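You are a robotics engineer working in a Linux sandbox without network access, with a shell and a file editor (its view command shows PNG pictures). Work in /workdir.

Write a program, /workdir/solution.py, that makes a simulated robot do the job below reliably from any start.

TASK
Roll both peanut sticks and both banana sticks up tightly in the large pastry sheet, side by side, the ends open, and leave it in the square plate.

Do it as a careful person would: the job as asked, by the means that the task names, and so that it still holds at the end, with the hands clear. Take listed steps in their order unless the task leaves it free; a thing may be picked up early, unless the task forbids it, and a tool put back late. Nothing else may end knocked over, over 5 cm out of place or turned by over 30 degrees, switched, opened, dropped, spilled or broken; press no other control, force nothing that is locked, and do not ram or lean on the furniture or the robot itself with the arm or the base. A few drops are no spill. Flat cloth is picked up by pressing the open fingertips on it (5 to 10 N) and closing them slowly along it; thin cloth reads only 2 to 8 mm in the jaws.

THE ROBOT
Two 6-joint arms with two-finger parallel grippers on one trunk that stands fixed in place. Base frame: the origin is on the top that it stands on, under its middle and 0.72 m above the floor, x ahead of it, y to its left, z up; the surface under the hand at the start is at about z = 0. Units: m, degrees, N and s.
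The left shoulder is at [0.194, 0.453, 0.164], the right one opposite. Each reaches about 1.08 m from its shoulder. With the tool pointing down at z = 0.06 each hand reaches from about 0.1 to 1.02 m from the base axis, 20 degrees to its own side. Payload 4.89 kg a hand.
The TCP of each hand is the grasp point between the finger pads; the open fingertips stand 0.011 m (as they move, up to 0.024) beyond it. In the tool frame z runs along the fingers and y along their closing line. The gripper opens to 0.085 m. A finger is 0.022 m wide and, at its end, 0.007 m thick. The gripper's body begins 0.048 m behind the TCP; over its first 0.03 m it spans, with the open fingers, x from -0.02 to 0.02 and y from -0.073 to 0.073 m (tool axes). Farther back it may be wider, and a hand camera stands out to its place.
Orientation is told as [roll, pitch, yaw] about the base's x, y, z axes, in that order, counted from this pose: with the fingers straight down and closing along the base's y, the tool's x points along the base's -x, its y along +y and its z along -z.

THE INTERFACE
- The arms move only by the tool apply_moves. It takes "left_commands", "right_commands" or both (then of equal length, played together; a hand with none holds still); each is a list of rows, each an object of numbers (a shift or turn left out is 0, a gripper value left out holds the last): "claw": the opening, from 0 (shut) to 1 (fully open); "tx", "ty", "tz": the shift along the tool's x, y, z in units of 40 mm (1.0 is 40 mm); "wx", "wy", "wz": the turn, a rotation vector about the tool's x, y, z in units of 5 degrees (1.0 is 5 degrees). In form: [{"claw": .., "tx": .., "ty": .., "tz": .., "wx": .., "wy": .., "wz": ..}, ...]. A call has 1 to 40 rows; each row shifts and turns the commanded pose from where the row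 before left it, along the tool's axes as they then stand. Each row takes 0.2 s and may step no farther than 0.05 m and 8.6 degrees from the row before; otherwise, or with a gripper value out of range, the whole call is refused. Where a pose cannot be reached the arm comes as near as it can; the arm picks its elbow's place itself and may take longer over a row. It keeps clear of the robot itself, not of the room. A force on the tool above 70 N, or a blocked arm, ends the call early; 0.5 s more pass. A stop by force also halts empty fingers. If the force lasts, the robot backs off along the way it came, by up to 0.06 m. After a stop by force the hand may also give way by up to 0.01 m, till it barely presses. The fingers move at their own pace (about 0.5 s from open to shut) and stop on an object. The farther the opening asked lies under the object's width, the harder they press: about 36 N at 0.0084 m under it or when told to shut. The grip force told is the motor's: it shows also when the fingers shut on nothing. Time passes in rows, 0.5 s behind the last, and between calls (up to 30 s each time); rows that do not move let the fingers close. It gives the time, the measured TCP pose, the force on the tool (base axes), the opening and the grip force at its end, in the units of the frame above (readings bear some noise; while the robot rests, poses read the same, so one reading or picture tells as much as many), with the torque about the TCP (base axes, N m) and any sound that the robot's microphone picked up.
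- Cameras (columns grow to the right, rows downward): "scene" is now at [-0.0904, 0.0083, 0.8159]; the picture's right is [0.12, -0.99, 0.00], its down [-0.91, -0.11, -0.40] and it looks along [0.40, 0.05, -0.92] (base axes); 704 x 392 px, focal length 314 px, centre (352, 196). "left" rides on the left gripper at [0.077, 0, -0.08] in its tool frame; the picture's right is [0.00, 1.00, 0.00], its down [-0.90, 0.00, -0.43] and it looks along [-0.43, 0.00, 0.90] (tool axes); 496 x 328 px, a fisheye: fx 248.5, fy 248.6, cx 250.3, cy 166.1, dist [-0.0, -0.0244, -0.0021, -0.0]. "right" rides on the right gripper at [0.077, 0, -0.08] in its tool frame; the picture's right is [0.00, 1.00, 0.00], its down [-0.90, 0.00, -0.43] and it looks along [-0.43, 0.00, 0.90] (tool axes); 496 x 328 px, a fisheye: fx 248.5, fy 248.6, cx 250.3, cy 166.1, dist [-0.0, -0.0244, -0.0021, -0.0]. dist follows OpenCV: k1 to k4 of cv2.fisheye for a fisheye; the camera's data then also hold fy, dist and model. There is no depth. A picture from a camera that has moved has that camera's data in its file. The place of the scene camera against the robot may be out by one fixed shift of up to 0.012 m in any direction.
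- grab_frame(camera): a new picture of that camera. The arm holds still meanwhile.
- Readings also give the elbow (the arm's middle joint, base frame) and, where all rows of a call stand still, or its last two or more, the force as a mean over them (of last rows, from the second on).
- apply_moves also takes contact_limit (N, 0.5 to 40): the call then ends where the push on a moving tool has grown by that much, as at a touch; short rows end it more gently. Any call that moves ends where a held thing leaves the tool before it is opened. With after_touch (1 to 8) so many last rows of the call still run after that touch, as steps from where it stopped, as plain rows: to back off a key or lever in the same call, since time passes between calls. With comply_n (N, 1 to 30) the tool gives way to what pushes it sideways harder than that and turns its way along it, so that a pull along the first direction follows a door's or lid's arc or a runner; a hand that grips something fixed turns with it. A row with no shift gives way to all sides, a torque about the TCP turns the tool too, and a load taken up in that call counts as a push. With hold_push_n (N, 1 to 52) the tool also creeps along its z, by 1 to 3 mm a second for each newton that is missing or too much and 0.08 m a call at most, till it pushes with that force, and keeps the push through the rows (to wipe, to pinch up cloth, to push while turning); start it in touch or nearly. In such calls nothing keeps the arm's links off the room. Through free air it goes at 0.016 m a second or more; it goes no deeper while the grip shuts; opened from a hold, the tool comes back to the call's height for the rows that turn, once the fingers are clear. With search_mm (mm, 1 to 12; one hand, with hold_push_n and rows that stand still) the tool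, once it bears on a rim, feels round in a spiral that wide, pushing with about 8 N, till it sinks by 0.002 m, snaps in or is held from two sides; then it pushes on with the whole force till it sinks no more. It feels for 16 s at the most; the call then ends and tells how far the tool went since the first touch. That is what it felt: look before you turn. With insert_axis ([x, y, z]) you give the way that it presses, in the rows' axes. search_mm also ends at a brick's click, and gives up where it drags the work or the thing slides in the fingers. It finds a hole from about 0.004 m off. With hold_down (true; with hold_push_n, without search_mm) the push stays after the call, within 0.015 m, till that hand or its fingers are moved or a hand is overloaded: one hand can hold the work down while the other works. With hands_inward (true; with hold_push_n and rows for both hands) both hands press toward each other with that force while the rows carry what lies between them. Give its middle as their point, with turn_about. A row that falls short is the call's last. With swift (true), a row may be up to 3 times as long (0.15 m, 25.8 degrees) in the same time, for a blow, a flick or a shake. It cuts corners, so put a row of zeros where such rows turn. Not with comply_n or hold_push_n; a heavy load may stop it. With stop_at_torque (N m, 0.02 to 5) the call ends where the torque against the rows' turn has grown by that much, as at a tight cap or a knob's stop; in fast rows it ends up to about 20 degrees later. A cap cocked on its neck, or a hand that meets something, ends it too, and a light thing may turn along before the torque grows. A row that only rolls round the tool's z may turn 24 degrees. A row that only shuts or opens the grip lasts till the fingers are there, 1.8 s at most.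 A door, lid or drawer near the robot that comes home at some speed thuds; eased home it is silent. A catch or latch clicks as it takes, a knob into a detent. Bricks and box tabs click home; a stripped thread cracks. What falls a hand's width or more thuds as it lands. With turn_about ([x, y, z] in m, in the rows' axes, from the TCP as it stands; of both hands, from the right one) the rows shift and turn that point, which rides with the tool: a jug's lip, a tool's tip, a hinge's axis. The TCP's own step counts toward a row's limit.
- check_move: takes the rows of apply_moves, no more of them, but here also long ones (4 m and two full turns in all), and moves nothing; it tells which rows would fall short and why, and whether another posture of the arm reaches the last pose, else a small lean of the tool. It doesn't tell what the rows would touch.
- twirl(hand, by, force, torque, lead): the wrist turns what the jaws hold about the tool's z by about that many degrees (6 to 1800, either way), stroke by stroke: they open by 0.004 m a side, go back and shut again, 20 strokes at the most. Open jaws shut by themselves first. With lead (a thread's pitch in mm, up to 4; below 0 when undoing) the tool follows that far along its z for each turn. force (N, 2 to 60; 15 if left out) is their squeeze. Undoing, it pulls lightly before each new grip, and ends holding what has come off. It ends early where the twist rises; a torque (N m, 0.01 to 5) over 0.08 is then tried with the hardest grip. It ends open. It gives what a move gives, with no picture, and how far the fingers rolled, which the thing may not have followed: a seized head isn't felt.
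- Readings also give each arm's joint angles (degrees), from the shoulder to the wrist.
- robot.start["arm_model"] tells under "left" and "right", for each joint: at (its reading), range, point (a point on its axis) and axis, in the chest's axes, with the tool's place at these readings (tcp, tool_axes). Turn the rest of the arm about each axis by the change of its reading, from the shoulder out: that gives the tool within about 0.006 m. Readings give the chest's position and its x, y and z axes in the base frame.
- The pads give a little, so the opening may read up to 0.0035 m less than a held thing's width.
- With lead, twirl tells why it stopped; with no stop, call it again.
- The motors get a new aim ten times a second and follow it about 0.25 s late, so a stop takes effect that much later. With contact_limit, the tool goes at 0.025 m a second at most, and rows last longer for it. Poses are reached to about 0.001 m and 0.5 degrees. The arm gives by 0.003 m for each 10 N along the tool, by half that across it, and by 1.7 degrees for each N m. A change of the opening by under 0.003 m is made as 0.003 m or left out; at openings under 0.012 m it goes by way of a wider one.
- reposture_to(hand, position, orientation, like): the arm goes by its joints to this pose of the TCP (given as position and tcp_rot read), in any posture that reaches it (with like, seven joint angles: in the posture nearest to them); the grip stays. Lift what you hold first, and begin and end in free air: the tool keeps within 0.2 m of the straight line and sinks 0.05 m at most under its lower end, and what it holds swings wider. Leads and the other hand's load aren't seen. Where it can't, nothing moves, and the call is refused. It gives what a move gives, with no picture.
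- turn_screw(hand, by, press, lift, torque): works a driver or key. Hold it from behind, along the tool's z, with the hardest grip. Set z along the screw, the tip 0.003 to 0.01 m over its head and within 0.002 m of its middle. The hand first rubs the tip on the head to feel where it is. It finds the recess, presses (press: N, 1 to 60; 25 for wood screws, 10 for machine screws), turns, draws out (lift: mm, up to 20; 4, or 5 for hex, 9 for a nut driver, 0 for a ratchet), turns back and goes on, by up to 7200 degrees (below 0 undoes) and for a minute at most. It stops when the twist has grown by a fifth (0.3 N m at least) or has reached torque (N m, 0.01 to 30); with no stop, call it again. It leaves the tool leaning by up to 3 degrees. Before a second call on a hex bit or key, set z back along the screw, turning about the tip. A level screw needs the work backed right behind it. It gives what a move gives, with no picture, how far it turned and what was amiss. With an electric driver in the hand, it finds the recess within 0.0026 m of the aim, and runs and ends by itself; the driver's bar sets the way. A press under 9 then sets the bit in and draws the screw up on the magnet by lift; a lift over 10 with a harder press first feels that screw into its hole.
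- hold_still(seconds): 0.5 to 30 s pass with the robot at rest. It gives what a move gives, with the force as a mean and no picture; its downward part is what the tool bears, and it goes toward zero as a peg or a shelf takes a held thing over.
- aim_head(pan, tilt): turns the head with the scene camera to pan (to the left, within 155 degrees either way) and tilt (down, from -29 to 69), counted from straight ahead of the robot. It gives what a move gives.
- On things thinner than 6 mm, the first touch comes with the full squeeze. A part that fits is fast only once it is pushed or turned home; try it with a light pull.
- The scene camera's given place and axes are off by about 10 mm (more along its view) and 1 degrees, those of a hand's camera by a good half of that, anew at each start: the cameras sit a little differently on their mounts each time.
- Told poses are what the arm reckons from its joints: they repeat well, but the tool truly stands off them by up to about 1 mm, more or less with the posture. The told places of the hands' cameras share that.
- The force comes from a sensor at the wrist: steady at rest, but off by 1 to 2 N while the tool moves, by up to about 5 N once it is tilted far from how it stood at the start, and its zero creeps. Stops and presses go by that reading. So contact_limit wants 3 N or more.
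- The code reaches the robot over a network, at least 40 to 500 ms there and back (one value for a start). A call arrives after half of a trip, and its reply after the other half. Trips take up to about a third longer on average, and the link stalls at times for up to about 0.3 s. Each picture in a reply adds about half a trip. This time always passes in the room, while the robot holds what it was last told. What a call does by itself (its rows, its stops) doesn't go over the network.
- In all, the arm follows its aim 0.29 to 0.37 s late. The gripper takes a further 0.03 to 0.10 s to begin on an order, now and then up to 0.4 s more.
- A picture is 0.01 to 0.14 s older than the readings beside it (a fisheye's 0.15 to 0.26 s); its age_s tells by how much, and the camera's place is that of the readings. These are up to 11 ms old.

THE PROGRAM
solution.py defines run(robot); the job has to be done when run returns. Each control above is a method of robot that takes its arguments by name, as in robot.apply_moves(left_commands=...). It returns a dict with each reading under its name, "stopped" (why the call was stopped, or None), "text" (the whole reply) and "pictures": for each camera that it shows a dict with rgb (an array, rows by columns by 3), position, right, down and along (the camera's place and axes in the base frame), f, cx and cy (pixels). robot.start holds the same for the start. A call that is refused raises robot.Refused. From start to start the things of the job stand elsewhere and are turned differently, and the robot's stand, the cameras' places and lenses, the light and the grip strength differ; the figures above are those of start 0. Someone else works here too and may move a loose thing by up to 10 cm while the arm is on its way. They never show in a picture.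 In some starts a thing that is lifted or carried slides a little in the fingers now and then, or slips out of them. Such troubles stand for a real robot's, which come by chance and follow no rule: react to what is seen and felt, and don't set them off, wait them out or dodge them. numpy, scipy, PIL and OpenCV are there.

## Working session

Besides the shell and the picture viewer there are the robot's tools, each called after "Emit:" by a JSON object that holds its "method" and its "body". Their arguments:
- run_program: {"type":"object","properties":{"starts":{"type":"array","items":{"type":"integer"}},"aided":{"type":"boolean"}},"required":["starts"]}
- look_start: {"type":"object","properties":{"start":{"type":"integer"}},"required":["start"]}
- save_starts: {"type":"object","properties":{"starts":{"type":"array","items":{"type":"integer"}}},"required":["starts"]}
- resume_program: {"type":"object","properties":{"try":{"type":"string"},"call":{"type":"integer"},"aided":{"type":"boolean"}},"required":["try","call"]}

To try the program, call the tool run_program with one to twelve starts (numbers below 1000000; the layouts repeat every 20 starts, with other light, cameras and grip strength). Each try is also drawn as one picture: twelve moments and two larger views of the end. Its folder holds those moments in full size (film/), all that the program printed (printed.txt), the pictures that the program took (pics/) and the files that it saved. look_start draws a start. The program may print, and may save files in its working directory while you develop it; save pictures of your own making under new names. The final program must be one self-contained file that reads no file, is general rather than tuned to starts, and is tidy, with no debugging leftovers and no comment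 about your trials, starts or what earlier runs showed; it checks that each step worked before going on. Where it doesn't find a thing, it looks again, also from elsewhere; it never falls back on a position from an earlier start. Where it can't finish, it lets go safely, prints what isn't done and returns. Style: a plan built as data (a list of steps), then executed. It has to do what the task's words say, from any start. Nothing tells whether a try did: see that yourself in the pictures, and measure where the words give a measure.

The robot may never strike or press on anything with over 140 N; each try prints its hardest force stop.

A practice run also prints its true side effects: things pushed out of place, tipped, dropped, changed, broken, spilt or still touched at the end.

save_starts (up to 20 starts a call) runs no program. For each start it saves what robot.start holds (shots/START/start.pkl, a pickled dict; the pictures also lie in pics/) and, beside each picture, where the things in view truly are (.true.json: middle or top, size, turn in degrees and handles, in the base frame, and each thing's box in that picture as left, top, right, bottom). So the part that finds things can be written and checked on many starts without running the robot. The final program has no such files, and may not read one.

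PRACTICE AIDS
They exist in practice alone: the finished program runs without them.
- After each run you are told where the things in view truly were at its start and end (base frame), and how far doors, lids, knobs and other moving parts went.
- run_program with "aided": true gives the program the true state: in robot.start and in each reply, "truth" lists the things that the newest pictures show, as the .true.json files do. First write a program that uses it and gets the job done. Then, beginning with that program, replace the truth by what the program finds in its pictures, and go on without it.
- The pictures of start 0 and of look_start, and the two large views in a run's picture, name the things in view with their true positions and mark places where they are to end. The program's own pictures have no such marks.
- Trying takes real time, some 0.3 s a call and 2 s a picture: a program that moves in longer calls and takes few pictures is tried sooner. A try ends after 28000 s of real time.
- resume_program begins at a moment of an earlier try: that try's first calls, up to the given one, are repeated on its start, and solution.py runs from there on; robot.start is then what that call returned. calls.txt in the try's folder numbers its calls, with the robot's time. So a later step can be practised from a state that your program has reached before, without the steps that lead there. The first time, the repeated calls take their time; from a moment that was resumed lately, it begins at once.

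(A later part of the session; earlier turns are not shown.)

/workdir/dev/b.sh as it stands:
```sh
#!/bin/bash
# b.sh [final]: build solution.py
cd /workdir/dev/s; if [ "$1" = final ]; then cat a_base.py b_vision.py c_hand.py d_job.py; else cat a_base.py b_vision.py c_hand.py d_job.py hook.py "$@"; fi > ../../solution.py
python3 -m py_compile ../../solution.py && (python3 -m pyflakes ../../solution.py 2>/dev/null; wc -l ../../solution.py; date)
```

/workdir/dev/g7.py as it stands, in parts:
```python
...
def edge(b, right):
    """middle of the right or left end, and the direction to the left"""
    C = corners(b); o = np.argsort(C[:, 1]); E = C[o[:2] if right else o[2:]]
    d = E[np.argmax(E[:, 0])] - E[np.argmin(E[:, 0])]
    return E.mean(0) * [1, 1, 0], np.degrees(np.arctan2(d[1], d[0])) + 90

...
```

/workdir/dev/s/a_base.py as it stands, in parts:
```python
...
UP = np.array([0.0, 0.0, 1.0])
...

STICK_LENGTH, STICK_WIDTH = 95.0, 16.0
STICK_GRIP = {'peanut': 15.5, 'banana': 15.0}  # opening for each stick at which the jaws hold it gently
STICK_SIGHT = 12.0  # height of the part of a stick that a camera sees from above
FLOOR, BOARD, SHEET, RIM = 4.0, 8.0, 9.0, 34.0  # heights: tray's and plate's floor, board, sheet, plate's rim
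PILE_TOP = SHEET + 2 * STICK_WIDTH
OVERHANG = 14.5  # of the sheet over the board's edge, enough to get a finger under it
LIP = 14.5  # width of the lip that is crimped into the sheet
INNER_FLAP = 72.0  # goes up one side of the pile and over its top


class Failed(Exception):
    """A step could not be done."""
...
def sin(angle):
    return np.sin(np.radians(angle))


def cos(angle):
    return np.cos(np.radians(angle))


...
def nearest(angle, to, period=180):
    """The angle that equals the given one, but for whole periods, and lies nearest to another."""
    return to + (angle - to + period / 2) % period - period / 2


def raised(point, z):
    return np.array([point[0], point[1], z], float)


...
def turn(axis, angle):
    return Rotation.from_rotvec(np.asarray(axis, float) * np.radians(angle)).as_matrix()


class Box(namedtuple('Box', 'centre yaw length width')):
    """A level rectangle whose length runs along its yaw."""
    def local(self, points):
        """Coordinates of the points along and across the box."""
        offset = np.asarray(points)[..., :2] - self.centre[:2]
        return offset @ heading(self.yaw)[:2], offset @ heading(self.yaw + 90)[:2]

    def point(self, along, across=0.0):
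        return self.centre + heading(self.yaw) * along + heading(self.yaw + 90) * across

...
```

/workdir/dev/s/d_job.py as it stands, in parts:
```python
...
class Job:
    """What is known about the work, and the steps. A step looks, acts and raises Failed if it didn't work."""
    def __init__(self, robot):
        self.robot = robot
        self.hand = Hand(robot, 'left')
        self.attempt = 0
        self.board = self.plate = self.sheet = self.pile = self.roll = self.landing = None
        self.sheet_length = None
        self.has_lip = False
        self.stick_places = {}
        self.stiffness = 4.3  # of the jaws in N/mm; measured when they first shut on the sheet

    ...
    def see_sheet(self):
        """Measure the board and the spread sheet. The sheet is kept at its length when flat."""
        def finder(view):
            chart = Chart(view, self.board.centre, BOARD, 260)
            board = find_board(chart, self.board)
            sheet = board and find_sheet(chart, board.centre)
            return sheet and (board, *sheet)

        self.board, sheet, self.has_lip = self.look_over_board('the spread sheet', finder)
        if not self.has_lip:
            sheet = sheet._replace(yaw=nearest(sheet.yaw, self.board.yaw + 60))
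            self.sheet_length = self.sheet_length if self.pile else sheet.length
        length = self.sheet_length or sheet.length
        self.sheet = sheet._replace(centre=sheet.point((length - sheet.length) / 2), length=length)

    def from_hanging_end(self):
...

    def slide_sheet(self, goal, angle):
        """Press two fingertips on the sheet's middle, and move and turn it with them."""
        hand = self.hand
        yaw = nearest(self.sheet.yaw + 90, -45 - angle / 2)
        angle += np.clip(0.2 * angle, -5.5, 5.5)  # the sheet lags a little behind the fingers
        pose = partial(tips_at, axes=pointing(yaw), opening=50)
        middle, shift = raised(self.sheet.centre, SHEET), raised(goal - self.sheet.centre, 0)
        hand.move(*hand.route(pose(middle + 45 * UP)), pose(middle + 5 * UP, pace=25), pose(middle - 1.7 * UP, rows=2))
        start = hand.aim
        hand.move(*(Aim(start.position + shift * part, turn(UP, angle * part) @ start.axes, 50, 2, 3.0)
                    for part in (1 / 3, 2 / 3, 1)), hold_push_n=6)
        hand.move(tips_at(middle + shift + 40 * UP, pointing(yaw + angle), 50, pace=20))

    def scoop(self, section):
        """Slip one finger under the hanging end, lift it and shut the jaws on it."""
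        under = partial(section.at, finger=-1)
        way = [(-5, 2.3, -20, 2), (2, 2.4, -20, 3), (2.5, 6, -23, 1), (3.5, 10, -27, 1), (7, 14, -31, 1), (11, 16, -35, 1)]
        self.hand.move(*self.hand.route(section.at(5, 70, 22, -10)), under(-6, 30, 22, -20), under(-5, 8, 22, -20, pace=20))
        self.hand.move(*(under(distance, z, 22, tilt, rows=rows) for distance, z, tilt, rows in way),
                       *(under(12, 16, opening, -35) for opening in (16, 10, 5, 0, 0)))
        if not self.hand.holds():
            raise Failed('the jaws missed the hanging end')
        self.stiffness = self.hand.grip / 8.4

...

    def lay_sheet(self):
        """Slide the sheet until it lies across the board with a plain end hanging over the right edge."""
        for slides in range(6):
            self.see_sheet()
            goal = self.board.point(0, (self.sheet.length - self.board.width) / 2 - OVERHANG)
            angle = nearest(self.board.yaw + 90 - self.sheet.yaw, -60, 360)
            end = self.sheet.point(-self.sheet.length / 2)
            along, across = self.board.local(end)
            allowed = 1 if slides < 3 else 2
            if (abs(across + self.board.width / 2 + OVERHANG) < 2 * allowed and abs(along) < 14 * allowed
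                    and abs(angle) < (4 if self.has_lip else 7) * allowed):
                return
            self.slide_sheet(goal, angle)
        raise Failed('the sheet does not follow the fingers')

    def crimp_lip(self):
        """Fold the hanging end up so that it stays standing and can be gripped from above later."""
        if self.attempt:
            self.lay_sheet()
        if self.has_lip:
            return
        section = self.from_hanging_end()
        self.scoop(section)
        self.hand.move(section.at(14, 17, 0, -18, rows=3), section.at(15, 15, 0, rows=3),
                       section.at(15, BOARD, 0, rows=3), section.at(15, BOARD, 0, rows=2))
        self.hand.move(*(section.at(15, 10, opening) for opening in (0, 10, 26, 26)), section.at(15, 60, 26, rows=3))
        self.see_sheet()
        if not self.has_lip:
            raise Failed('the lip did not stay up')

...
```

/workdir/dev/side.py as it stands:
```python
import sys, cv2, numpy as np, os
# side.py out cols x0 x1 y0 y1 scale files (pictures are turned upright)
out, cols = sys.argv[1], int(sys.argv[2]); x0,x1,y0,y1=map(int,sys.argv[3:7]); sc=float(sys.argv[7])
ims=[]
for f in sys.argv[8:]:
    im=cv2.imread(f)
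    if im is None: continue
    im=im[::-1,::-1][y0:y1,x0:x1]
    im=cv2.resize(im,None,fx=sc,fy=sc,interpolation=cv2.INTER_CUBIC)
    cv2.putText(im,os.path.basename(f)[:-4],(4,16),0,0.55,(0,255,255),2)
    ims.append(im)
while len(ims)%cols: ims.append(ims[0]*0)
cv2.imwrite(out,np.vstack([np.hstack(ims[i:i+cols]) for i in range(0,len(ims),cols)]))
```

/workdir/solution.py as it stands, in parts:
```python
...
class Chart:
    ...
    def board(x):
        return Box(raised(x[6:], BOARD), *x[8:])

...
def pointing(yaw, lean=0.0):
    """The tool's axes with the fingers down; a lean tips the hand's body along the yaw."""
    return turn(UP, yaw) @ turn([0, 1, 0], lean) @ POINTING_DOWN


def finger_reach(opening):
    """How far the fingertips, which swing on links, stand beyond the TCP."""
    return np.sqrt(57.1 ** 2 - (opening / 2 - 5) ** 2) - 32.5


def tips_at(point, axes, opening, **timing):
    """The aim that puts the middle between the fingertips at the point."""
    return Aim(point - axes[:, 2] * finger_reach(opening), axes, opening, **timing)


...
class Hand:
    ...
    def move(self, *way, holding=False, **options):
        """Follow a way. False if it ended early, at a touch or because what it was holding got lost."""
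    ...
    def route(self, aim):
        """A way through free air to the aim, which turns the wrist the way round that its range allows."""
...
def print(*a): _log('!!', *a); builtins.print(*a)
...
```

```bash
cd /workdir; cat dev/g7.py; cat dev/log.sh
```

```text
def corners(b):
    return np.array(things(b.seen, 'sheet')[0]['own_corners'])

def hover(c, z, yaw, w=0.085, **kw):
    return dict(p=[c[0], c[1], z], R=rpy(0, 0, yaw), w=w, **kw)

def spin(y0, y1, deg=23):
    n = int(np.ceil(abs(y1 - y0) / 90))
    return [dict(R=rpy(0, 0, y0 + (y1 - y0) * (i + 1) / n), deg=deg) for i in range(n)]

def edge(b, right):
    """middle of the right or left end, and the direction to the left"""
    C = corners(b); o = np.argsort(C[:, 1]); E = C[o[:2] if right else o[2:]]
    d = E[np.argmax(E[:, 0])] - E[np.argmin(E[:, 0])]
    return E.mean(0) * [1, 1, 0], np.degrees(np.arctan2(d[1], d[0])) + 90

def twist(b, c, c1, turn, yaw, lag=5.5):
    Q = rot(UP, turn)[:2, :2]; sg = np.sign(turn)
    f = np.r_[np.linalg.solve(np.eye(2) - Q, c1[:2] - Q @ c[:2]), 0.008]
    y0 = yaw - 3 * sg; y1 = y0 + turn + lag * sg
    R = rpy(0, 0, y0); w = 0.05
    b.go('left', [tip(f + UP * 0.03, R, w), tip(f + UP * 0.006, R, w, step=0.03), tip(f - UP * 0.0007, R, w, n=2)], 'down')
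    p, R = b.cmd['left']; k = int(round(abs(turn) / 90))
    b.go('left', [dict(R=rot(UP, (y1 - y0) * (i + 1) / k) @ R, n=12) for i in range(k)], 'twist', hold_push_n=6)
    b.go('left', [tip(f + UP * 0.04, rpy(0, 0, y1), w, step=0.02)], 'up')
    return y1

def drag(b, c, d, yaw, turn=0):
    R = rpy(0, 0, yaw); w = 0.05; f = np.r_[c[:2], 0.008]
    b.go('left', [tip(f + UP * 0.03, R, w), tip(f + UP * 0.006, R, w, step=0.03), tip(f - UP * 0.0007, R, w, n=2)], 'down')
    p, R = b.cmd['left']
    b.go('left', [dict(p=p + d, R=rot(UP, turn) @ R, n=5)], 'drag', hold_push_n=6)
    b.go('left', [tip(f + d + UP * 0.04, rpy(0, 0, yaw + turn), w, step=0.02)], 'up')

def grab(b, Q):
    b.go('left', [Q.at(5, 70, -10, 22), Q.at(-6, 30, -20, 22, -1), Q.at(-5, 8, -20, 22, -1, step=0.02)], 'to edge')
    if b.go('left', [Q.at(-5, 2.3, -20, 22, -1, n=2)] + scoop(Q), 'scoop')['left_width'] < 0.0004: raise Halt('scoop')

def crimp(b, Q):
    grab(b, Q)
    b.go('left', [Q.at(14, 17, -18, 0, n=3), Q.at(15, 15, 0, 0, n=3), Q.at(15, 8.0, 0, 0, n=3), Q.at(15, 8.0, 0, 0, n=2)], 'crimp')
    b.go('left', [Q.at(15, 10, 0, 0, n=1), Q.at(15, 10, 0, 10, n=1), Q.at(15, 10, 0, 26, n=2), Q.at(15, 60, 0, 26, n=3)], 'open')

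def pinch(b, Q):
    L = b.go('left', [Q.at(12, 60, 0, 26), Q.at(12, 30, 0, 26, n=1), Q.at(12, 11, 0, 26, n=3)] + [Q.at(s, 11, 0, w, n=1) for s, w in ((12.5, 18), (13, 11), (14, 5), (14.5, 0), (14.5, 0))], 'shut')
    if L['left_width'] < 0.0004: raise Halt('pinch')

def over(b, P, a, r, top, t0):
    first = [P.at(a - r * np.cos(np.radians(t)), 9 + r * np.sin(np.radians(t)), t0 * (1 - t / 88), 0, n=1) for t in (12, 24, 36, 48, 60, 72, 88)]
    r -= top - 10
    z0 = top + (8.5 if r < 35 else 4); last = np.degrees(np.arccos((z0 - top) / r)); s0 = a + r * np.sin(np.radians(last))
    for te in (60, 52, 45, 39, 33, 26, 20, 14, 8):
        if reach(b, 'left', [P.at(a, 70, 0, 0), P.at(s0 + 3, z0, te + 1, 0)], f'tilt {te}'): break
    b.go('left', first + [P.at(a + r * np.sin(np.radians(t)), top + r * np.cos(np.radians(t)), t / last * te, 0, n=1) for t in np.linspace(0, last, 9)[1:]], 'arc')
    if te > 40:
        back = 16 * np.array([np.sin(np.radians(te - 10)), np.cos(np.radians(te - 10))])
        b.go('left', [P.at(s0, z0, te, 7, 1, n=1), P.at(s0, z0, te, 14, 1, n=1), P.at(s0 + back[0], z0 + back[1], te - 5, 14, 1, n=3), P.at(s0 + 10, 75, 0, 14)], 'open')
    else:
        b.go('left', [P.at(s0, z0, te, 7, 1, n=1), P.at(s0, z0, te, 14, 1, n=1), P.at(s0 - 8, z0 + 13, te / 2, 28, -1, n=3), P.at(s0 - 8, 66, 0, 40, -1, n=3)], 'open')

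def clasp(b, P, m, off, k):
    g = 34.8 - 5 / k
    L = b.go('left', [P.at(m + off, 60, 0, 52), P.at(m + off, 12, 0, 52, step=0.012), P.at(m + off * 0.6, 12, 0, 46, n=1), P.at(m + off * 0.1, 12, 0, 40, n=1), P.at(m + off * 0.1, 12, 0, g, n=3)], 'grip')
    for _ in range(5):
        f = L['left_finger_force']
        if 5 <= f <= 8.5: break
        g += np.clip((f - 6.7) / k * 0.8, -1.5, 2)
        L = b.go('left', [P.at(m + off * 0.1, 12, 0, g + 5, n=2), P.at(m + off * 0.1, 12, 0, g, n=3)], f'regrip {g:.1f}')
    return g

def run(robot):
    try: job(robot)
    except Halt as e: print('HALT', e); builtins.print('HALT', e)

def job(robot):
    b = Bot(robot)
    b.seen = robot.start['truth']
    C = corners(b); c = C.mean(0); d = C[3] - C[0]; psi = np.degrees(np.arctan2(d[1], d[0]))
    plate = np.array([t for t in b.seen if t['name'] == 'plate'][0]['top'])
    LAY = [(.181,.062),(.267,.051),(.248,0),(.25,.001),(.199,.058),(.249,.034),(.244,.005),(.184,.05),(.246,.063),(.235,-.003),(.25,.043),(.243,.052),(.269,.002),(.221,-.03),(.203,-.035),(.235,-.013),(.256,.012),(.249,.003),(.235,-.007),(.251,-.006)]
    lay = int(np.argmin(np.linalg.norm(np.array(LAY) - c[:2], axis=1)))
    a, both = {0: (72, 1), 7: (72, 0), 8: (70, 1), 13: (72, 0), 14: (72, 1), 15: (70, 0)}.get(lay, (70, 1))
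    print('layout', lay, 'c', c, 'psi', psi, 'a', a, 'both', both)
    robot.aim_head(pan=60, tilt=60)
    p = b.pose('left')[0]
    way = []
    if p[1] > 0.72:
        p = p + [0, 0.07 * (p[2] < 0.38), 0]; way.append(dict(p=p))
        p = np.r_[p[:2], 0.47]; way.append(dict(p=p))
    way += [dict(p=[0.42, 0.5, max(p[2], 0.26)]), dict(p=[0.38, 0.25, 0.26])]
    b.go2(way, [dict(p=[0.28, -0.19, 0.34], R=rpy(0, 0, -20))])
    park = [dict(p=[0.06 + 0.285 * np.cos(np.radians(t)), -0.42 + 0.285 * np.sin(np.radians(t)), 0.34], R=rpy(0, 0, -20)) for t in (65, 85, 105, 125, 145)]
    b.go('right', park, 'park')
    b.go('left', hover(c, 0.2, psi))
    b.pic('left', 'v_cal0')
    b.go('left', spin(psi, psi - 180)); b.pic('left', 'v_cal1')
    b.go('left', spin(psi - 180, psi - 93) + [dict(p=[c[0], c[1], 0.15])]); b.pic('left', 'v_cal2')
    v = dirv(psi + 90); c1 = c - v * 0.016
    B = Plane(c - v * 0.102, psi + 90, cam=-90)
    def survey(name, right):
        b.go('left', hover(c1, 0.17, psi)); b.pic('left', name); sheet_info(b, B)
        e, th = edge(b, right)
        print('th-psi', round(th - psi, 1), 'overhang', round(-(e - B.o) @ v * 1e3 + (0 if right else 198), 1))
        return e, th
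    twist(b, c, c1, 90, psi - 90)
    e, th = survey('v_twist', True)
    crimp(b, Plane(e, th, cam=-90))
    e, th = survey('v_crimp', False)
    y = twist(b, e + dirv(th) * -0.099, c1, -180 - (th - psi - 90), th - 90)
    b.go('left', spin(y, psi))
    e, th = survey('v_twist2', True)
    cc = e + dirv(th) * 0.099
    if abs(-(e - B.o) @ v * 1e3 - 13) > 2 or abs(th - psi - 90) > 3:
        drag(b, cc, (c1 - cc) @ v * v, th - 90, psi + 90 - th)
        e, th = survey('v_drag', True)
    Q = Plane(e, th, cam=-90); P = Plane(Q.P(0.198, 0), th - 180, cam=90); yaw = th - 90
    if both:
        crimp(b, Q); survey('v_crimp2', True)
    m = 198 - a - 16
    for k, kind in enumerate(('peanut stick', 'banana stick')):
        mm = np.mean([t['centre'] for t in things(robot.start['truth'], kind)], 0); ys = things(robot.start['truth'], kind)[0]['yaw']
        for L in (20, 28, 36, 44):
            if reach(b, 'left', [leaning([mm[0], mm[1] + 0.005, 0.07], ys, L, 0.085), leaning([mm[0], mm[1] + 0.005, 0.006], ys, L, 0.085)], f'lean {L}'): break
        b.go('left', [leaning([mm[0] + 0.03, mm[1] - 0.05, 0.12], ys, L, 0.085), leaning([mm[0], mm[1], 0.07], ys, L, 0.085)], 'over')
        b.pic('left', f'v_tray{k}')
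        pair = things(b.seen, kind)
        mm = np.mean([t['centre'] for t in pair], 0); mm[2] = 0.0062; ys = (pair[0]['yaw'] + 90) % 180 - 90; g = (0.031, 0.030)[k]
        b.go('left', [leaning(mm + [0, 0, 0.025], ys, L, 0.066), leaning(mm, ys, L, 0.066, step=0.01)] + [leaning(mm, ys, L, w, n=1) for w in np.linspace(0.062, 0.034, 7)] + [leaning(mm, ys, L, g, n=3)], 'gather')
        q = Q.P(m / 1e3, 0.0117 + 0.016 * k)
        b.go('left', [leaning(mm + [0, 0, 0.05], ys, L, g, step=0.015), leaning(q + [0, 0, 0.04], yaw, L, g)], 'carry')
        b.pic('left', f'v_carry{k}')
        b.go('left', [leaning(q, yaw, L, g, step=0.01), dict(n=1), leaning(q, yaw, L, 0.038, n=3), leaning(q + [0, 0, 0.05], yaw, L, 0.038, step=0.015)], 'place')
        b.go('left', hover(q, 0.13, yaw)); b.pic('left', f'v_stack{k}'); sheet_info(b, Q)
    b.go('left', [Q.at(m, 50, 0, 39), Q.at(m, 11.5, 0, 39, step=0.01), dict(n=1), Q.at(m, 11.5, 0, 35, n=1), Q.at(m, 11.5, 0, 31.8, n=2)], 'square')
    b.go('left', [Q.at(m, 11.5, 0, 39, n=2), Q.at(m, 60, 0, 39, step=0.016)], 'leave')
    pinch(b, P); k = b.last['left_finger_force'] / 8.4
    over(b, P, a, a - 14.5, 41, 0)
    b.go('left', hover(Q.P(m / 1e3, 0), 0.14, yaw)); b.pic('left', 'v_foldA'); sheet_info(b, P)
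    if both: pinch(b, Q); over(b, Q, m - 16, m - 16 - 14.5, 42, 0)
    else: grab(b, Q); over(b, Q, m - 16, m - 16 - 12, 42, -35)
    P = Q
    b.go('left', hover(P.P(m / 1e3, 0), 0.14, yaw)); b.pic('left', 'v_foldB'); sheet_info(b, P)
    g = clasp(b, P, m, 3, k)
    D = Plane(plate - dirv(33) * 0.012, 33, cam=-90)
    b.go('left', [P.at(m, 20, 0, g, n=1), P.at(m, 60, 0, g, n=3), D.at(0, 60, 0, g)], 'carry')
    b.pic('left', 'v_plate')
    b.go('left', [D.at(0, 25, 0, g), D.at(0, 7.8, 0, g, step=0.008)], 'down')
    b.go('left', [D.at(0, 7.8, 0, 42, n=2), D.at(0, 60, 0, 42, step=0.015), dict(p=D.P(0, 0.12), w=0.085)], 'release')
    b.pic('left', 'v_end'); sheet_info(b, D)
    way = observer(b, 'left', D.o, 123, lean=20, dist=0.09, z=0.09)[1:]
    if reach(b, 'left', way, 'obs'):
        b.go('left', way, 'observer'); b.pic('left', 's50')
#!/bin/bash
f="$1"/log.txt; [ -f $f ] || f="$1"/printed.txt
sed -E 's/ T=\[[^]]*\]//; s/ rows=[0-9]+//; s/ left//; s/; the commanded pose.*//; s/ real=[0-9.]+//; s/ err=\[[^]]*\]//' $f | cut -c1-${2:-210}
```

```bash
cd /workdir; r=runs/042_start2; python3 dev/side.py /tmp/a.png 3 60 436 20 328 1.3 $r/v024*.png $r/v030*.png $r/v036*.png $r/v042*.png $r/v064*.png $r/v108*.png; for d in runs/038_* runs/039_*; do echo $d; grep -E "twist|drag|overhang|sheet" $d/log.txt | cut -c1-220 | head -14; done | head -120
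```

```text
runs/038_start0
[10] twist left rows=12 t=21.5 real=30.5 p=[0.1906 0.0542 0.0302] err=[ 0.4 -0.8  1.9] rot=[-0.1, -0.3, 9.5] F=[0.9, 0.7, 5.7] T=[0.07, -0.03, -0.16] w=0.0504 gf=0.7 
    sheet [[-13, 63, 6], [-12, -62, 7], [185, -61, 8], [184, 64, 8]] top 0.009 open 1.0
th-psi 90.4 overhang 12.8
    sheet [[-13, 61, 18], [-10, -61, 20], [185, -61, 8], [184, 64, 8]] top 0.02 open 1.0
th-psi 90.4 overhang 13.2
[21] twist left rows=24 t=44.4 real=64.3 p=[0.1837 0.0454 0.0301] err=[ 0.8 -0.6  1.8] rot=[0.1, 0.1, -175.5] F=[-0.1, -0.2, 7.2] T=[0.08, 0.03, 0.16] w=0.0504 gf=0.7 
    sheet [[198, -27, 18], [157, 87, 20], [-27, 22, 0], [15, -95, 8]] top 0.02 open 1.0
th-psi 109.8 overhang 6.2
[27] drag left rows=5 t=53.1 real=20.2 p=[0.186  0.0463 0.0301] err=[-0.  -0.2  1.8] rot=[0.0, 0.1, 7.2] F=[-1.8, 0.5, 6.7] T=[0.1, 0.03, 0.18] w=0.0508 gf=1.6 
    sheet [[184, -60, 18], [179, 61, 20], [-16, 56, 4], [-11, -70, 7]] top 0.02 open 1.0
th-psi 92.2 overhang 13.7
    sheet [[196, -61, 18], [195, 61, 20], [0, 63, 4], [0, -63, 7]] top 0.02 open 1.0
    sheet [[196, -61, 18], [195, 61, 20], [0, 63, 4], [0, -63, 7]] top 0.02 open 1.0
    sheet [[196, -61, 18], [195, 61, 20], [99, 62, 40], [102, -61, 43]] top 0.045 open 0.69
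runs/038_start1
[10] twist left rows=12 t=28.6 real=42.6 p=[0.2754 0.0435 0.03  ] err=[0.2 0.3 1.7] rot=[0.0, -0.3, 3.5] F=[0.6, 1.9, 5.5] T=[-0.1, 0.05, -0.13] w=0.0505 gf=0.7 
    sheet [[-15, 57, 6], [-10, -68, 8], [189, -59, 8], [183, 66, 8]] top 0.009 open 1.0
th-psi 92.2 overhang 12.2
    sheet [[-4, 51, 34], [-4, -65, 25], [189, -59, 8], [183, 66, 8]] top 0.034 open 0.98
th-psi 92.7 overhang 12.4
[21] twist left rows=24 t=56.4 real=77.5 p=[0.2682 0.0346 0.03  ] err=[ 0.2 -0.8  1.7] rot=[0.0, -0.2, 179.4] F=[-0.7, 1.9, 6.0] T=[-0.13, 0.0, 0.15] w=0.0505 gf=1.0 
    sheet [[175, -55, 34], [178, 61, 25], [-16, 59, 6], [-12, -66, 7]] top 0.034 open 0.97
th-psi 91.8 overhang 13.6
    sheet [[175, -55, 35], [178, 61, 25], [-13, 57, 21], [-9, -63, 23]] top 0.035 open 0.94
th-psi 91.9 overhang 10.6
    sheet [[187, -57, 35], [193, 59, 25], [3, 60, 21], [3, -60, 23]] top 0.035 open 0.94
    sheet [[187, -57, 35], [193, 59, 25], [3, 60, 21], [3, -60, 23]] top 0.035 open 0.94
    sheet [[187, -57, 34], [193, 59, 25], [101, 60, 40], [102, -58, 39]] top 0.048 open 0.66
    sheet [[149, 58, 23], [147, -59, 23], [99, -59, 41], [100, 60, 40]] top 0.048 open 0.31
runs/038_start13
[10] twist left rows=12 t=22.0 real=39.3 p=[ 0.2288 -0.0383  0.0299] err=[-0.2 -0.3  1.6] rot=[0.0, -0.3, 2.0] F=[1.1, 0.4, 5.8] T=[0.04, 0.0, -0.15] w=0.0504 gf=1.0 
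    sheet [[-17, 57, 4], [-9, -68, 8], [189, -55, 8], [180, 70, 8]] top 0.009 open 1.0
th-psi 93.7 overhang 13.0
    sheet [[-11, 53, 27], [-6, -65, 24], [189, -55, 8], [180, 70, 8]] top 0.027 open 0.99
th-psi 94.1 overhang 13.5
[21] twist left rows=24 t=46.5 real=65.5 p=[ 0.2208 -0.047   0.0299] err=[-0.  -0.9  1.6] rot=[0.0, 0.0, 178.0] F=[-2.7, 0.4, 6.0] T=[0.05, 0.01, 0.18] w=0.0504 gf=0.6 
    sheet [[181, -47, 30], [174, 70, 24], [-19, 54, 2], [-8, -71, 8]] top 0.03 open 0.98
th-psi 95.0 overhang 13.5
[27] drag left rows=5 t=56.1 real=21.2 p=[ 0.22   -0.0462  0.0299] err=[-0.8 -0.2  1.6] rot=[-0.2, 0.0, 0.1] F=[-2.8, -1.5, 5.7] T=[0.09, -0.12, 0.16] w=0.0508 gf=1.0 
    sheet [[179, -53, 30], [178, 65, 23], [-16, 60, 4], [-11, -65, 7]] top 0.03 open 0.98
th-psi 92.3 overhang 13.5
    sheet [[178, -53, 30], [178, 65, 23], [-13, 58, 23], [-9, -63, 21]] top 0.03 open 0.95
th-psi 91.9 overhang 11.0
    sheet [[189, -58, 30], [194, 60, 23], [3, 60, 23], [2, -60, 21]] top 0.03 open 0.95
runs/038_start14
[10] twist left rows=12 t=21.3 real=36.4 p=[ 0.2123 -0.0439  0.0301] err=[ 1.8 -0.9  1.8] rot=[-0.1, -0.2, 1.8] F=[4.4, 0.1, 5.7] T=[0.17, -0.06, -0.1] w=0.0508 gf=0.8 
    sheet [[-5, 76, 8], [-18, -48, 4], [178, -68, 8], [192, 55, 8]] top 0.009 open 1.0
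th-psi 84.3 overhang 11.6
    sheet [[2, 71, 30], [-15, -46, 21], [178, -68, 8], [192, 56, 8]] top 0.03 open 0.98
th-psi 83.8 overhang 13.0
[21] twist left rows=24 t=44.5 real=66.2 p=[ 0.1996 -0.051   0.0299] err=[-0.5 -0.2  1.6] rot=[0.1, -0.3, 177.6] F=[-1.8, -0.6, 5.6] T=[0.04, 0.05, 0.17] w=0.0508 gf=1.1 
    sheet [[183, -45, 29], [174, 74, 23], [-17, 56, 3], [-6, -69, 8]] top 0.029 open 0.98
th-psi 95.3 overhang 11.5
[27] drag left rows=5 t=53.5 real=20.0 p=[ 0.2002 -0.0507  0.0301] err=[0.4 0.3 1.8] rot=[0.0, -0.2, -0.3] F=[0.7, 0.2, 3.8] T=[0.1, 0.04, 0.09] w=0.0504 gf=0.4 
    sheet [[180, -50, 29], [177, 68, 22], [-15, 60, 5], [-10, -64, 7]] top 0.029 open 0.98
th-psi 92.6 overhang 12.5
    sheet [[190, -57, 29], [192, 61, 22], [0, 62, 5], [0, -62, 7]] top 0.029 open 0.98
    sheet [[190, -57, 29], [192, 61, 22], [0, 62, 5], [0, -62, 7]] top 0.029 open 0.98
    sheet [[186, -58, 29], [188, 60, 23], [96, 58, 52], [70, -56, 67]] top 0.067 open 0.67
runs/038_start15
[10] twist left rows=12 t=19.5 real=34.1 p=[ 0.2414 -0.0232  0.0297] err=[1.  0.3 1.4] rot=[0.0, 0.1, -14.3] F=[0.2, 1.5, 6.1] T=[-0.12, 0.09, -0.15] w=0.0504 gf=0.4 
    sheet [[-14, 59, 6], [-11, -66, 7], [186, -62, 8], [184, 62, 8]] top 0.009 open 1.0
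th-psi 91.4 overhang 12.8
    sheet [[-13, 57, 19], [-9, -64, 23], [186, -62, 8], [184, 62, 8]] top 0.023 open 1.0
th-psi 90.9 overhang 13.0
[21] twist left rows=24 t=41.7 real=64.6 p=[ 0.2307 -0.0295  0.0299] err=[-0.5 -0.5  1.6] rot=[0.1, 0.3, 161.0] F=[-2.1, 0.1, 5.8] T=[0.1, 0.11, 0.17] w=0.0509 gf=0.7 
    sheet [[193, -48, 15], [171, 72, 21], [-21, 42, 2], [-2, -81, 8]] top 0.021 open 1.0
th-psi 98.9 overhang 11.2
[27] drag left rows=5 t=50.1 real=20.3 p=[ 0.234  -0.0306  0.0297] err=[-0.3 -0.6  1.4] rot=[0.0, -0.1, -16.2] F=[-0.4, 0.6, 6.6] T=[0.02, 0.05, 0.17] w=0.0504 gf=0.8 
    sheet [[187, -61, 16], [179, 61, 21], [-16, 54, 5], [-11, -71, 7]] top 0.021 open 1.0
th-psi 92.4 overhang 13.4
    sheet [[198, -61, 16], [195, 61, 21], [0, 63, 5], [0, -63, 7]] top 0.021 open 1.0
    sheet [[198, -61, 16], [195, 61, 21], [0, 63, 5], [0, -63, 7]] top 0.021 open 1.0
    sheet [[198, -61, 16], [195, 61, 21], [102, 62, 41], [103, -62, 40]] top 0.045 open 0.69
runs/038_start4
[10] twist left rows=12 t=23.0 real=38.1 p=[0.2072 0.0492 0.0299] err=[ 0.8 -0.5  0.2] rot=[0.0, -0.4, 1.2] F=[1.1, -0.1, 6.4] T=[0.06, -0.05, -0.18] w=0.0504 gf=0.6 
    sheet [[-17, 56, 4], [-10, -69, 7], [187, -58, 8], [180, 67, 8]] top 0.009 open 1.0
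th-psi 93.2 overhang 13.4
    sheet [[-17, 55, 16], [-8, -67, 20], [188, -58, 8], [180, 67, 8]] top 0.02 open 1.0
th-psi 93.6 overhang 14.1
[21] twist left rows=24 t=47.8 real=64.6 p=[0.1991 0.0416 0.0298] err=[-0.4  0.1  1.5] rot=[0.0, -0.2, 176.9] F=[-1.9, -0.1, 5.8] T=[0.05, -0.02, 0.14] w=0.0504 gf=0.6 
    sheet [[192, -43, 18], [171, 77, 19], [-22, 45, 1], [-2, -78, 8]] top 0.019 open 1.0
th-psi 99.2 overhang 11.8
[27] drag left rows=5 t=57.5 real=17.9 p=[0.1996 0.0409 0.0298] err=[ 0.4 -1.1  1.5] rot=[0.0, -0.2, -0.8] F=[-2.6, 1.2, 7.4] T=[0.13, -0.01, 0.13] w=0.0504 gf=2.0 
    sheet [[186, -56, 18], [179, 66, 19], [-16, 58, 4], [-10, -67, 7]] top 0.019 open 1.0
th-psi 92.7 overhang 12.9
    sheet [[185, -56, 18], [179, 66, 19], [-13, 56, 24], [-6, -63, 26]] top 0.026 open 0.96
th-psi 93.3 overhang 9.5
    sheet [[195, -61, 18], [195, 61, 19], [3, 60, 24], [4, -59, 26]] top 0.026 open 0.96
runs/038_start7
[10] twist left rows=12 t=24.5 real=32.1 p=[0.1914 0.0413 0.0294] err=[-0.2  0.1 -0.1] rot=[0.0, -0.2, -3.3] F=[-0.2, -0.3, 3.3] T=[0.08, 0.0, -0.08] w=0.0505 gf=0.2 
    sheet [[-11, 66, 7], [-16, -59, 4], [182, -68, 8], [187, 57, 8]] top 0.009 open 1.0
th-psi 87.5 overhang 13.7
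    sheet [[-10, 65, 18], [-13, -53, 28], [181, -68, 8], [186, 57, 8]] top 0.028 open 1.0
th-psi 87.5 overhang 14.8
[21] twist left rows=24 t=50.8 real=69.0 p=[0.1816 0.0327 0.0292] err=[-0.8 -0.2  0.9] rot=[0.0, -0.2, 172.1] F=[-0.6, -0.5, 4.5] T=[0.1, -0.01, 0.11] w=0.0499 gf=0.2 
    sheet [[186, -55, 18], [175, 62, 28], [-19, 53, 3], [-9, -72, 7]] top 0.028 open 0.99
th-psi 94.4 overhang 13.9
[27] drag left rows=5 t=61.6 real=22.6 p=[0.1837 0.0334 0.0292] err=[-0.1 -0.6 -0.2] rot=[-0.1, -0.1, -5.6] F=[-1.8, 0.0, 6.8] T=[0.11, 0.03, 0.15] w=0.0505 gf=0.7 
    sheet [[184, -61, 18], [179, 58, 28], [-15, 58, 5], [-13, -66, 6]] top 0.028 open 0.99
th-psi 91.2 overhang 13.9
    sheet [[184, -60, 18], [178, 57, 28], [-15, 57, 18], [-9, -64, 24]] top 0.028 open 0.97
th-psi 93.0 overhang 12.0
    sheet [[196, -60, 18], [193, 58, 28], [0, 61, 18], [4, -60, 24]] top 0.028 open 0.97
runs/038_start8
[10] twist left rows=12 t=25.2 real=34.3 p=[0.2541 0.0547 0.0296] err=[ 0.9 -0.3  1.3] rot=[0.0, -0.1, -1.1] F=[2.0, -0.9, 5.9] T=[0.09, -0.03, -0.15] w=0.0504 gf=1.5 
    sheet [[2, 83, 8], [-21, -39, 2], [172, -78, 8], [197, 45, 8]] top 0.009 open 1.0
th-psi 79.0 overhang 9.5
    sheet [[7, 77, 28], [-19, -37, 17], [172, -78, 8], [196, 45, 8]] top 0.028 open 0.99
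th-psi 79.1 overhang 13.8
[21] twist left rows=24 t=51.2 real=59.2 p=[0.2437 0.0474 0.0297] err=[-0.1 -0.6  1.4] rot=[0.0, -0.1, 174.4] F=[-0.3, 0.1, 6.4] T=[0.12, 0.04, 0.16] w=0.0504 gf=0.9 
    sheet [[176, -61, 27], [182, 57, 19], [-13, 61, 6], [-15, -63, 6]] top 0.027 open 0.98
th-psi 89.3 overhang 14.1
    sheet [[191, -57, 27], [196, 60, 19], [0, 62, 6], [0, -62, 6]] top 0.027 open 0.98
    sheet [[191, -57, 27], [196, 60, 19], [0, 62, 6], [0, -62, 6]] top 0.027 open 0.98
    sheet [[191, -57, 27], [196, 60, 19], [93, 62, 42], [95, -61, 42]] top 0.046 open 0.7
    sheet [[149, 57, 16], [148, -61, 19], [105, -62, 41], [103, 60, 41]] top 0.045 open 0.31
    sheet [[30, 55, 10], [25, -62, 14], [-15, -62, 36], [-13, 61, 36]] top 0.042 open 0.27
runs/039_start0
```

View /tmp/a.png

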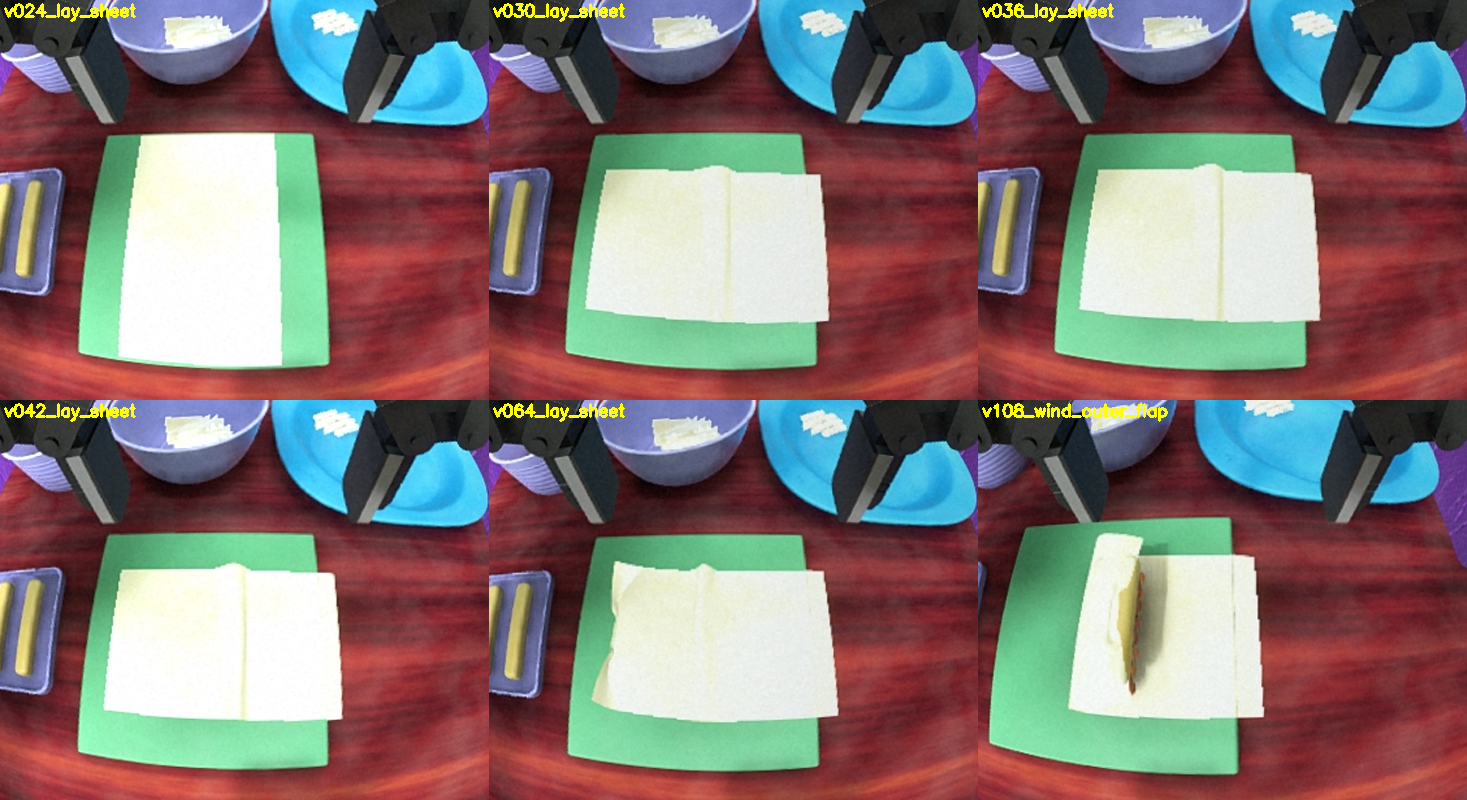

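```bash
cd /workdir; cat > dev/r.py <<'E'
# r.py RUN CALL [extra files]: build solution.py so that it resumes at the step that was running at that call
import sys, re, base64, subprocess, pickle
run, call = sys.argv[1], int(sys.argv[2])
titles = []; best = None
for l in open(f'/workdir/runs/{run}/log.txt'):
    m = re.match(r'== (.*) call (\d+)', l)
    if m and int(m[2]) <= call: best = (m[1], int(m[2]))
blob = base64.b64encode(open(f'/workdir/runs/{run}/state{best[1]:03d}.pkl', 'rb').read()).decode()
open('/workdir/dev/s/_resume.py', 'w').write(f'''
import base64
_init = Job.__init__
def _init2(self, robot):
    _init(self, robot); robot.n = {call}
    for k, v in pickle.loads(base64.b64decode("{blob}")).items():
        if k == 'mount': self.hand.mount = v
        else: setattr(self, k, Box(*v) if isinstance(v, tuple) and len(v) == 4 else v)
Job.__init__ = _init2
PLAN = PLAN[[s.title for s in PLAN].index({best[0]!r}):]
''')
print(best)
subprocess.run(['/workdir/dev/b.sh', '_resume.py', *sys.argv[3:]])
E
python3 - <<'E'
import re
p='/workdir/dev/s/a_base.py'; s=open(p).read()
s=s.replace("STICK_LENGTH, STICK_WIDTH = 95.0, 16.0\n","SHEET_LENGTH, STICK_LENGTH, STICK_WIDTH = 198.0, 95.0, 16.0\n")
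s=s.replace("OVERHANG = 14.5 ","OVERHANG = 12.5 ")
open(p,'w').write(s)
p='/workdir/dev/s/d_job.py'; s=open(p).read()
s=s.replace("""        self.sheet_length = None
        self.has_lip = False
""","""        self.has_lip = False
        self.slack = 0.0  # length of the sheet that is taken up by wrinkles
""")
s=s.replace('''        """Measure the board and the spread sheet. The sheet is kept at its length when flat."""''','''        """Measure the board and the spread sheet, whose lip is counted as if it lay flat."""''')
s=s.replace("""            self.sheet_length = self.sheet_length if self.pile else sheet.length
        length = self.sheet_length or sheet.length
        self.sheet = sheet._replace(centre=sheet.point((length - sheet.length) / 2), length=length)
""","""        folded = LIP_LOSS * self.has_lip
        self.sheet = sheet._replace(centre=sheet.point(folded / 2), length=sheet.length + folded)
""")
s=s.replace("""        self.slack = 0.0  # length of the sheet that is taken up by wrinkles
""","")
old=s[s.index("    def slide_sheet(self, goal, angle):"):s.index("    def scoop(self, section):")]
new='''    def slide_sheet(self, goal, angle, spread=0.0):
        """Press two fingertips on the sheet's middle; move it, turn it or spread it smooth with them."""
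        hand = self.hand
        middle, shift = raised(self.sheet.centre, SHEET), raised(goal - self.sheet.centre, 0)
        if abs(angle) > 45:  # one turn, about the point that stays in place, does both
            middle, shift = middle + shift / 2 + np.cross(UP, shift) / 2 * cos(angle / 2) / sin(angle / 2), 0 * shift
        yaw = nearest(self.sheet.yaw + 90, -45 - angle / 2)
        angle += np.clip(0.2 * angle, -6.5, 6.5)  # the sheet lags a little behind the fingers
        pose = partial(tips_at, axes=pointing(yaw), opening=50)
        hand.move(*hand.route(pose(middle + 45 * UP)), pose(middle + 5 * UP, pace=25), pose(middle - 1.7 * UP, rows=2))
        tips = hand.aim.position + hand.aim.axes[:, 2] * finger_reach(50)
        hand.move(*(tips_at(tips + shift * part, turn(UP, angle * part) @ hand.aim.axes, 50 + spread * part,
                            rows=2, pace=3.0) for part in (1 / 3, 2 / 3, 1)), hold_push_n=6)
        hand.move(tips_at(middle + shift + 40 * UP, pointing(yaw + angle), 50 + spread, pace=20))

'''
s=s.replace(old,new)
old=s[s.index("    def lay_sheet(self):"):s.index("    def crimp_lip(self):")]
new='''    def lay_sheet(self):
        """Slide the sheet until it lies across the board with a plain end hanging over the right edge."""
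        for slides in range(7):
            self.see_sheet()
            goal = self.board.point(0, (min(self.sheet.length, SHEET_LENGTH) - self.board.width) / 2 - OVERHANG)
            angle = nearest(self.board.yaw + 90 - self.sheet.yaw, -60, 360)
            along, across = self.board.local(self.sheet.point(-self.sheet.length / 2))
            wrinkled = SHEET_LENGTH - self.sheet.length
            allowed = 1 if slides < 4 else 2
            if wrinkled > 5 * allowed:
                self.slide_sheet(self.sheet.centre, 0, wrinkled + 3)
            elif (abs(across + self.board.width / 2 + OVERHANG) > 2.5 * allowed or abs(along) > 14 * allowed
                  or abs(angle) > (4 if self.has_lip else 7) * allowed):
                self.slide_sheet(goal, angle)
            else:
                return
        raise Failed('the sheet does not follow the fingers')

'''
s=s.replace(old,new)
open(p,'w').write(s)
p='/workdir/dev/s/a_base.py'; s=open(p).read()
s=s.replace("LIP = 14.5  # width of the lip that is crimped into the sheet\n","LIP = 14.5  # width of the lip that is crimped into the sheet\nLIP_LOSS = 8.0  # by which the standing lip makes the sheet look shorter\n")
open(p,'w').write(s)
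E
python3 dev/r.py 042_start2 30; cat runs/042_start2/calls.txt | sed -n '26,34p'
```

```text
1154 ../../solution.py
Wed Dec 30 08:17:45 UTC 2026
('lay the sheet across the board', 21)
26 42.0 s apply_moves
27 43.5 s apply_moves
28 43.8 s check_move
29 45.9 s apply_moves
30 46.2 s grab_frame
31 48.7 s apply_moves
32 50.9 s apply_moves
33 52.4 s apply_moves
34 52.7 s check_move
```

```bash
cd /workdir; sed -i 's/LIP_LOSS = 8.0/LIP_LOSS = 9.0/' dev/s/a_base.py; python3 dev/r.py 042_start2 30; cat > dev/l.sh <<'E'
#!/bin/bash
# l.sh RUN [pattern]: condensed log
grep -v look_from /workdir/runs/$1/log.txt | sed -E 's/ t=[0-9.]+//; s/ +/ /g; s/\[ /[/g; s/, /,/g; s/\.\]/]/g; s/\. / /g' | awk '{ if ($2=="pic") { k=$0; sub(/^[^ ]+ /,"",k); if (k==last) next; last=k } print }' | cut -c1-${2:-200}
E
chmod +x dev/l.sh
```

```text
1154 ../../solution.py
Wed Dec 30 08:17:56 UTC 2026
('lay the sheet across the board', 21)
```

Emit:
{"method": "resume_program", "body": {"try": "042_start2", "call": 30, "aided": true}}

```text
start 2: the program ran to its end; ended at 255 s after 133 calls; force stops 0; side effects: none; picture: runs/043_start2/film.png
truly, at the start (base frame, m): plate top [0.48, -0.201, 0.004], turned 90.0 degrees; large pastry sheet middle [0.248, 0.0, 0.008], its own corners [[0.149, 0.063, 0.008], [0.149, -0.062, 0.008], [0.347, -0.062, 0.008], [0.347, 0.063, 0.008]], 100% lying open; peanut stick middle [0.244, 0.286, 0.012], turned 3.0 degrees; peanut stick middle [0.246, 0.245, 0.012], turned 3.0 degrees; banana stick middle [0.248, 0.204, 0.012], turned 3.0 degrees; banana stick middle [0.251, 0.163, 0.012], turned 3.0 degrees; wide bowl middle [0.462, 0.023, 0.041], turned 90.0 degrees; pastry wrapper middle [0.483, 0.01, 0.011], its own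 corners [[0.51, -0.009, 0.022], [0.496, 0.035, 0.009], [0.455, 0.027, 0.008], [0.466, -0.011, 0.01]], 100% lying open; pastry wrapper middle [0.462, 0.014, 0.01], its own corners [[0.491, 0.004, 0.012], [0.475, 0.04, 0.008], [0.436, 0.027, 0.006], [0.453, -0.016, 0.01]], 100% lying open; pastry wrapper middle [0.469, 0.016, 0.01], its own corners [[0.505, 0.012, 0.014], [0.477, 0.047, 0.006], [0.435, 0.021, 0.006], [0.457, -0.016, 0.01]], 100% lying open; pastry wrapper middle [0.466, 0.003, 0.009], its own corners [[0.494, -0.014, 0.015], [0.487, 0.025, 0.008], [0.439, 0.019, 0.005], [0.443, -0.019, 0.01]], 100% lying open; pastry wrapper middle [0.48, 0.016, 0.009], its own corners [[0.514, -0.002, 0.023], [0.493, 0.041, 0.008], [0.448, 0.034, 0.006], [0.462, -0.008, 0.008]], 100% lying open; pastry wrapper middle [0.462, 0.018, 0.009], its own corners [[0.487, 0.001, 0.011], [0.484, 0.044, 0.006], [0.439, 0.032, 0.006], [0.437, -0.007, 0.006]], 100% lying open; pastry wrapper middle [0.475, -0.001, 0.008], its own corners [[0.499, -0.017, 0.019], [0.501, 0.021, 0.006], [0.445, 0.015, 0.005], [0.454, -0.022, 0.01]], 100% lying open; pastry wrapper middle [0.484, 0.023, 0.008], its own corners [[0.517, 0.007, 0.022], [0.499, 0.046, 0.011], [0.452, 0.038, 0.006], [0.464, -0.001, 0.008]], 100% lying open; pastry wrapper middle [0.498, 0.038, 0.01], its own corners [[0.517, 0.018, 0.02], [0.508, 0.061, 0.027], [0.481, 0.057, 0.004], [0.481, 0.012, 0.004]], 93% lying open
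truly, at the end (base frame, m): plate top [0.479, -0.201, 0.004], turned 90.0 degrees; large pastry sheet middle [0.474, -0.203, 0.026], its own corners [[0.497, -0.262, 0.032], [0.418, -0.172, 0.033], [0.452, -0.14, 0.025], [0.535, -0.232, 0.03]], 27% lying open; peanut stick middle [0.48, -0.198, 0.013], turned -46.0 degrees; peanut stick middle [0.467, -0.209, 0.013], turned -46.0 degrees; square plate middle [0.479, -0.201, 0.018], turned 90.0 degrees; peanut roll middle [0.514, -0.165, 0.009], turned 123.0 degrees; peanut roll middle [0.521, -0.154, 0.009], turned 123.0 degrees; peanut roll middle [0.53, -0.147, 0.009], turned 123.0 degrees; peanut roll middle [0.538, -0.141, 0.011], turned 126.0 degrees; pastry wrapper middle [0.475, -0.001, 0.008], its own corners [[0.499, -0.017, 0.019], [0.501, 0.021, 0.006], [0.445, 0.015, 0.005], [0.454, -0.022, 0.01]], 100% lying open; wide bowl middle [0.462, 0.023, 0.041], turned 90.0 degrees; pastry wrapper middle [0.462, 0.014, 0.01], its own corners [[0.491, 0.004, 0.012], [0.475, 0.04, 0.008], [0.436, 0.027, 0.006], [0.453, -0.016, 0.01]], 100% lying open; pastry wrapper middle [0.483, 0.01, 0.011], its own corners [[0.51, -0.009, 0.022], [0.496, 0.035, 0.009], [0.455, 0.027, 0.008], [0.466, -0.011, 0.01]], 100% lying open; pastry wrapper middle [0.469, 0.016, 0.01], its own corners [[0.505, 0.012, 0.014], [0.477, 0.047, 0.006], [0.435, 0.021, 0.006], [0.457, -0.016, 0.01]], 100% lying open; pastry wrapper middle [0.48, 0.016, 0.009], its own corners [[0.514, -0.002, 0.023], [0.493, 0.041, 0.008], [0.448, 0.034, 0.006], [0.462, -0.008, 0.008]], 100% lying open; pastry wrapper middle [0.484, 0.023, 0.008], its own corners [[0.517, 0.007, 0.022], [0.499, 0.046, 0.011], [0.452, 0.038, 0.006], [0.464, -0.001, 0.008]], 100%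 lying open
The roll lies in the plate.
```

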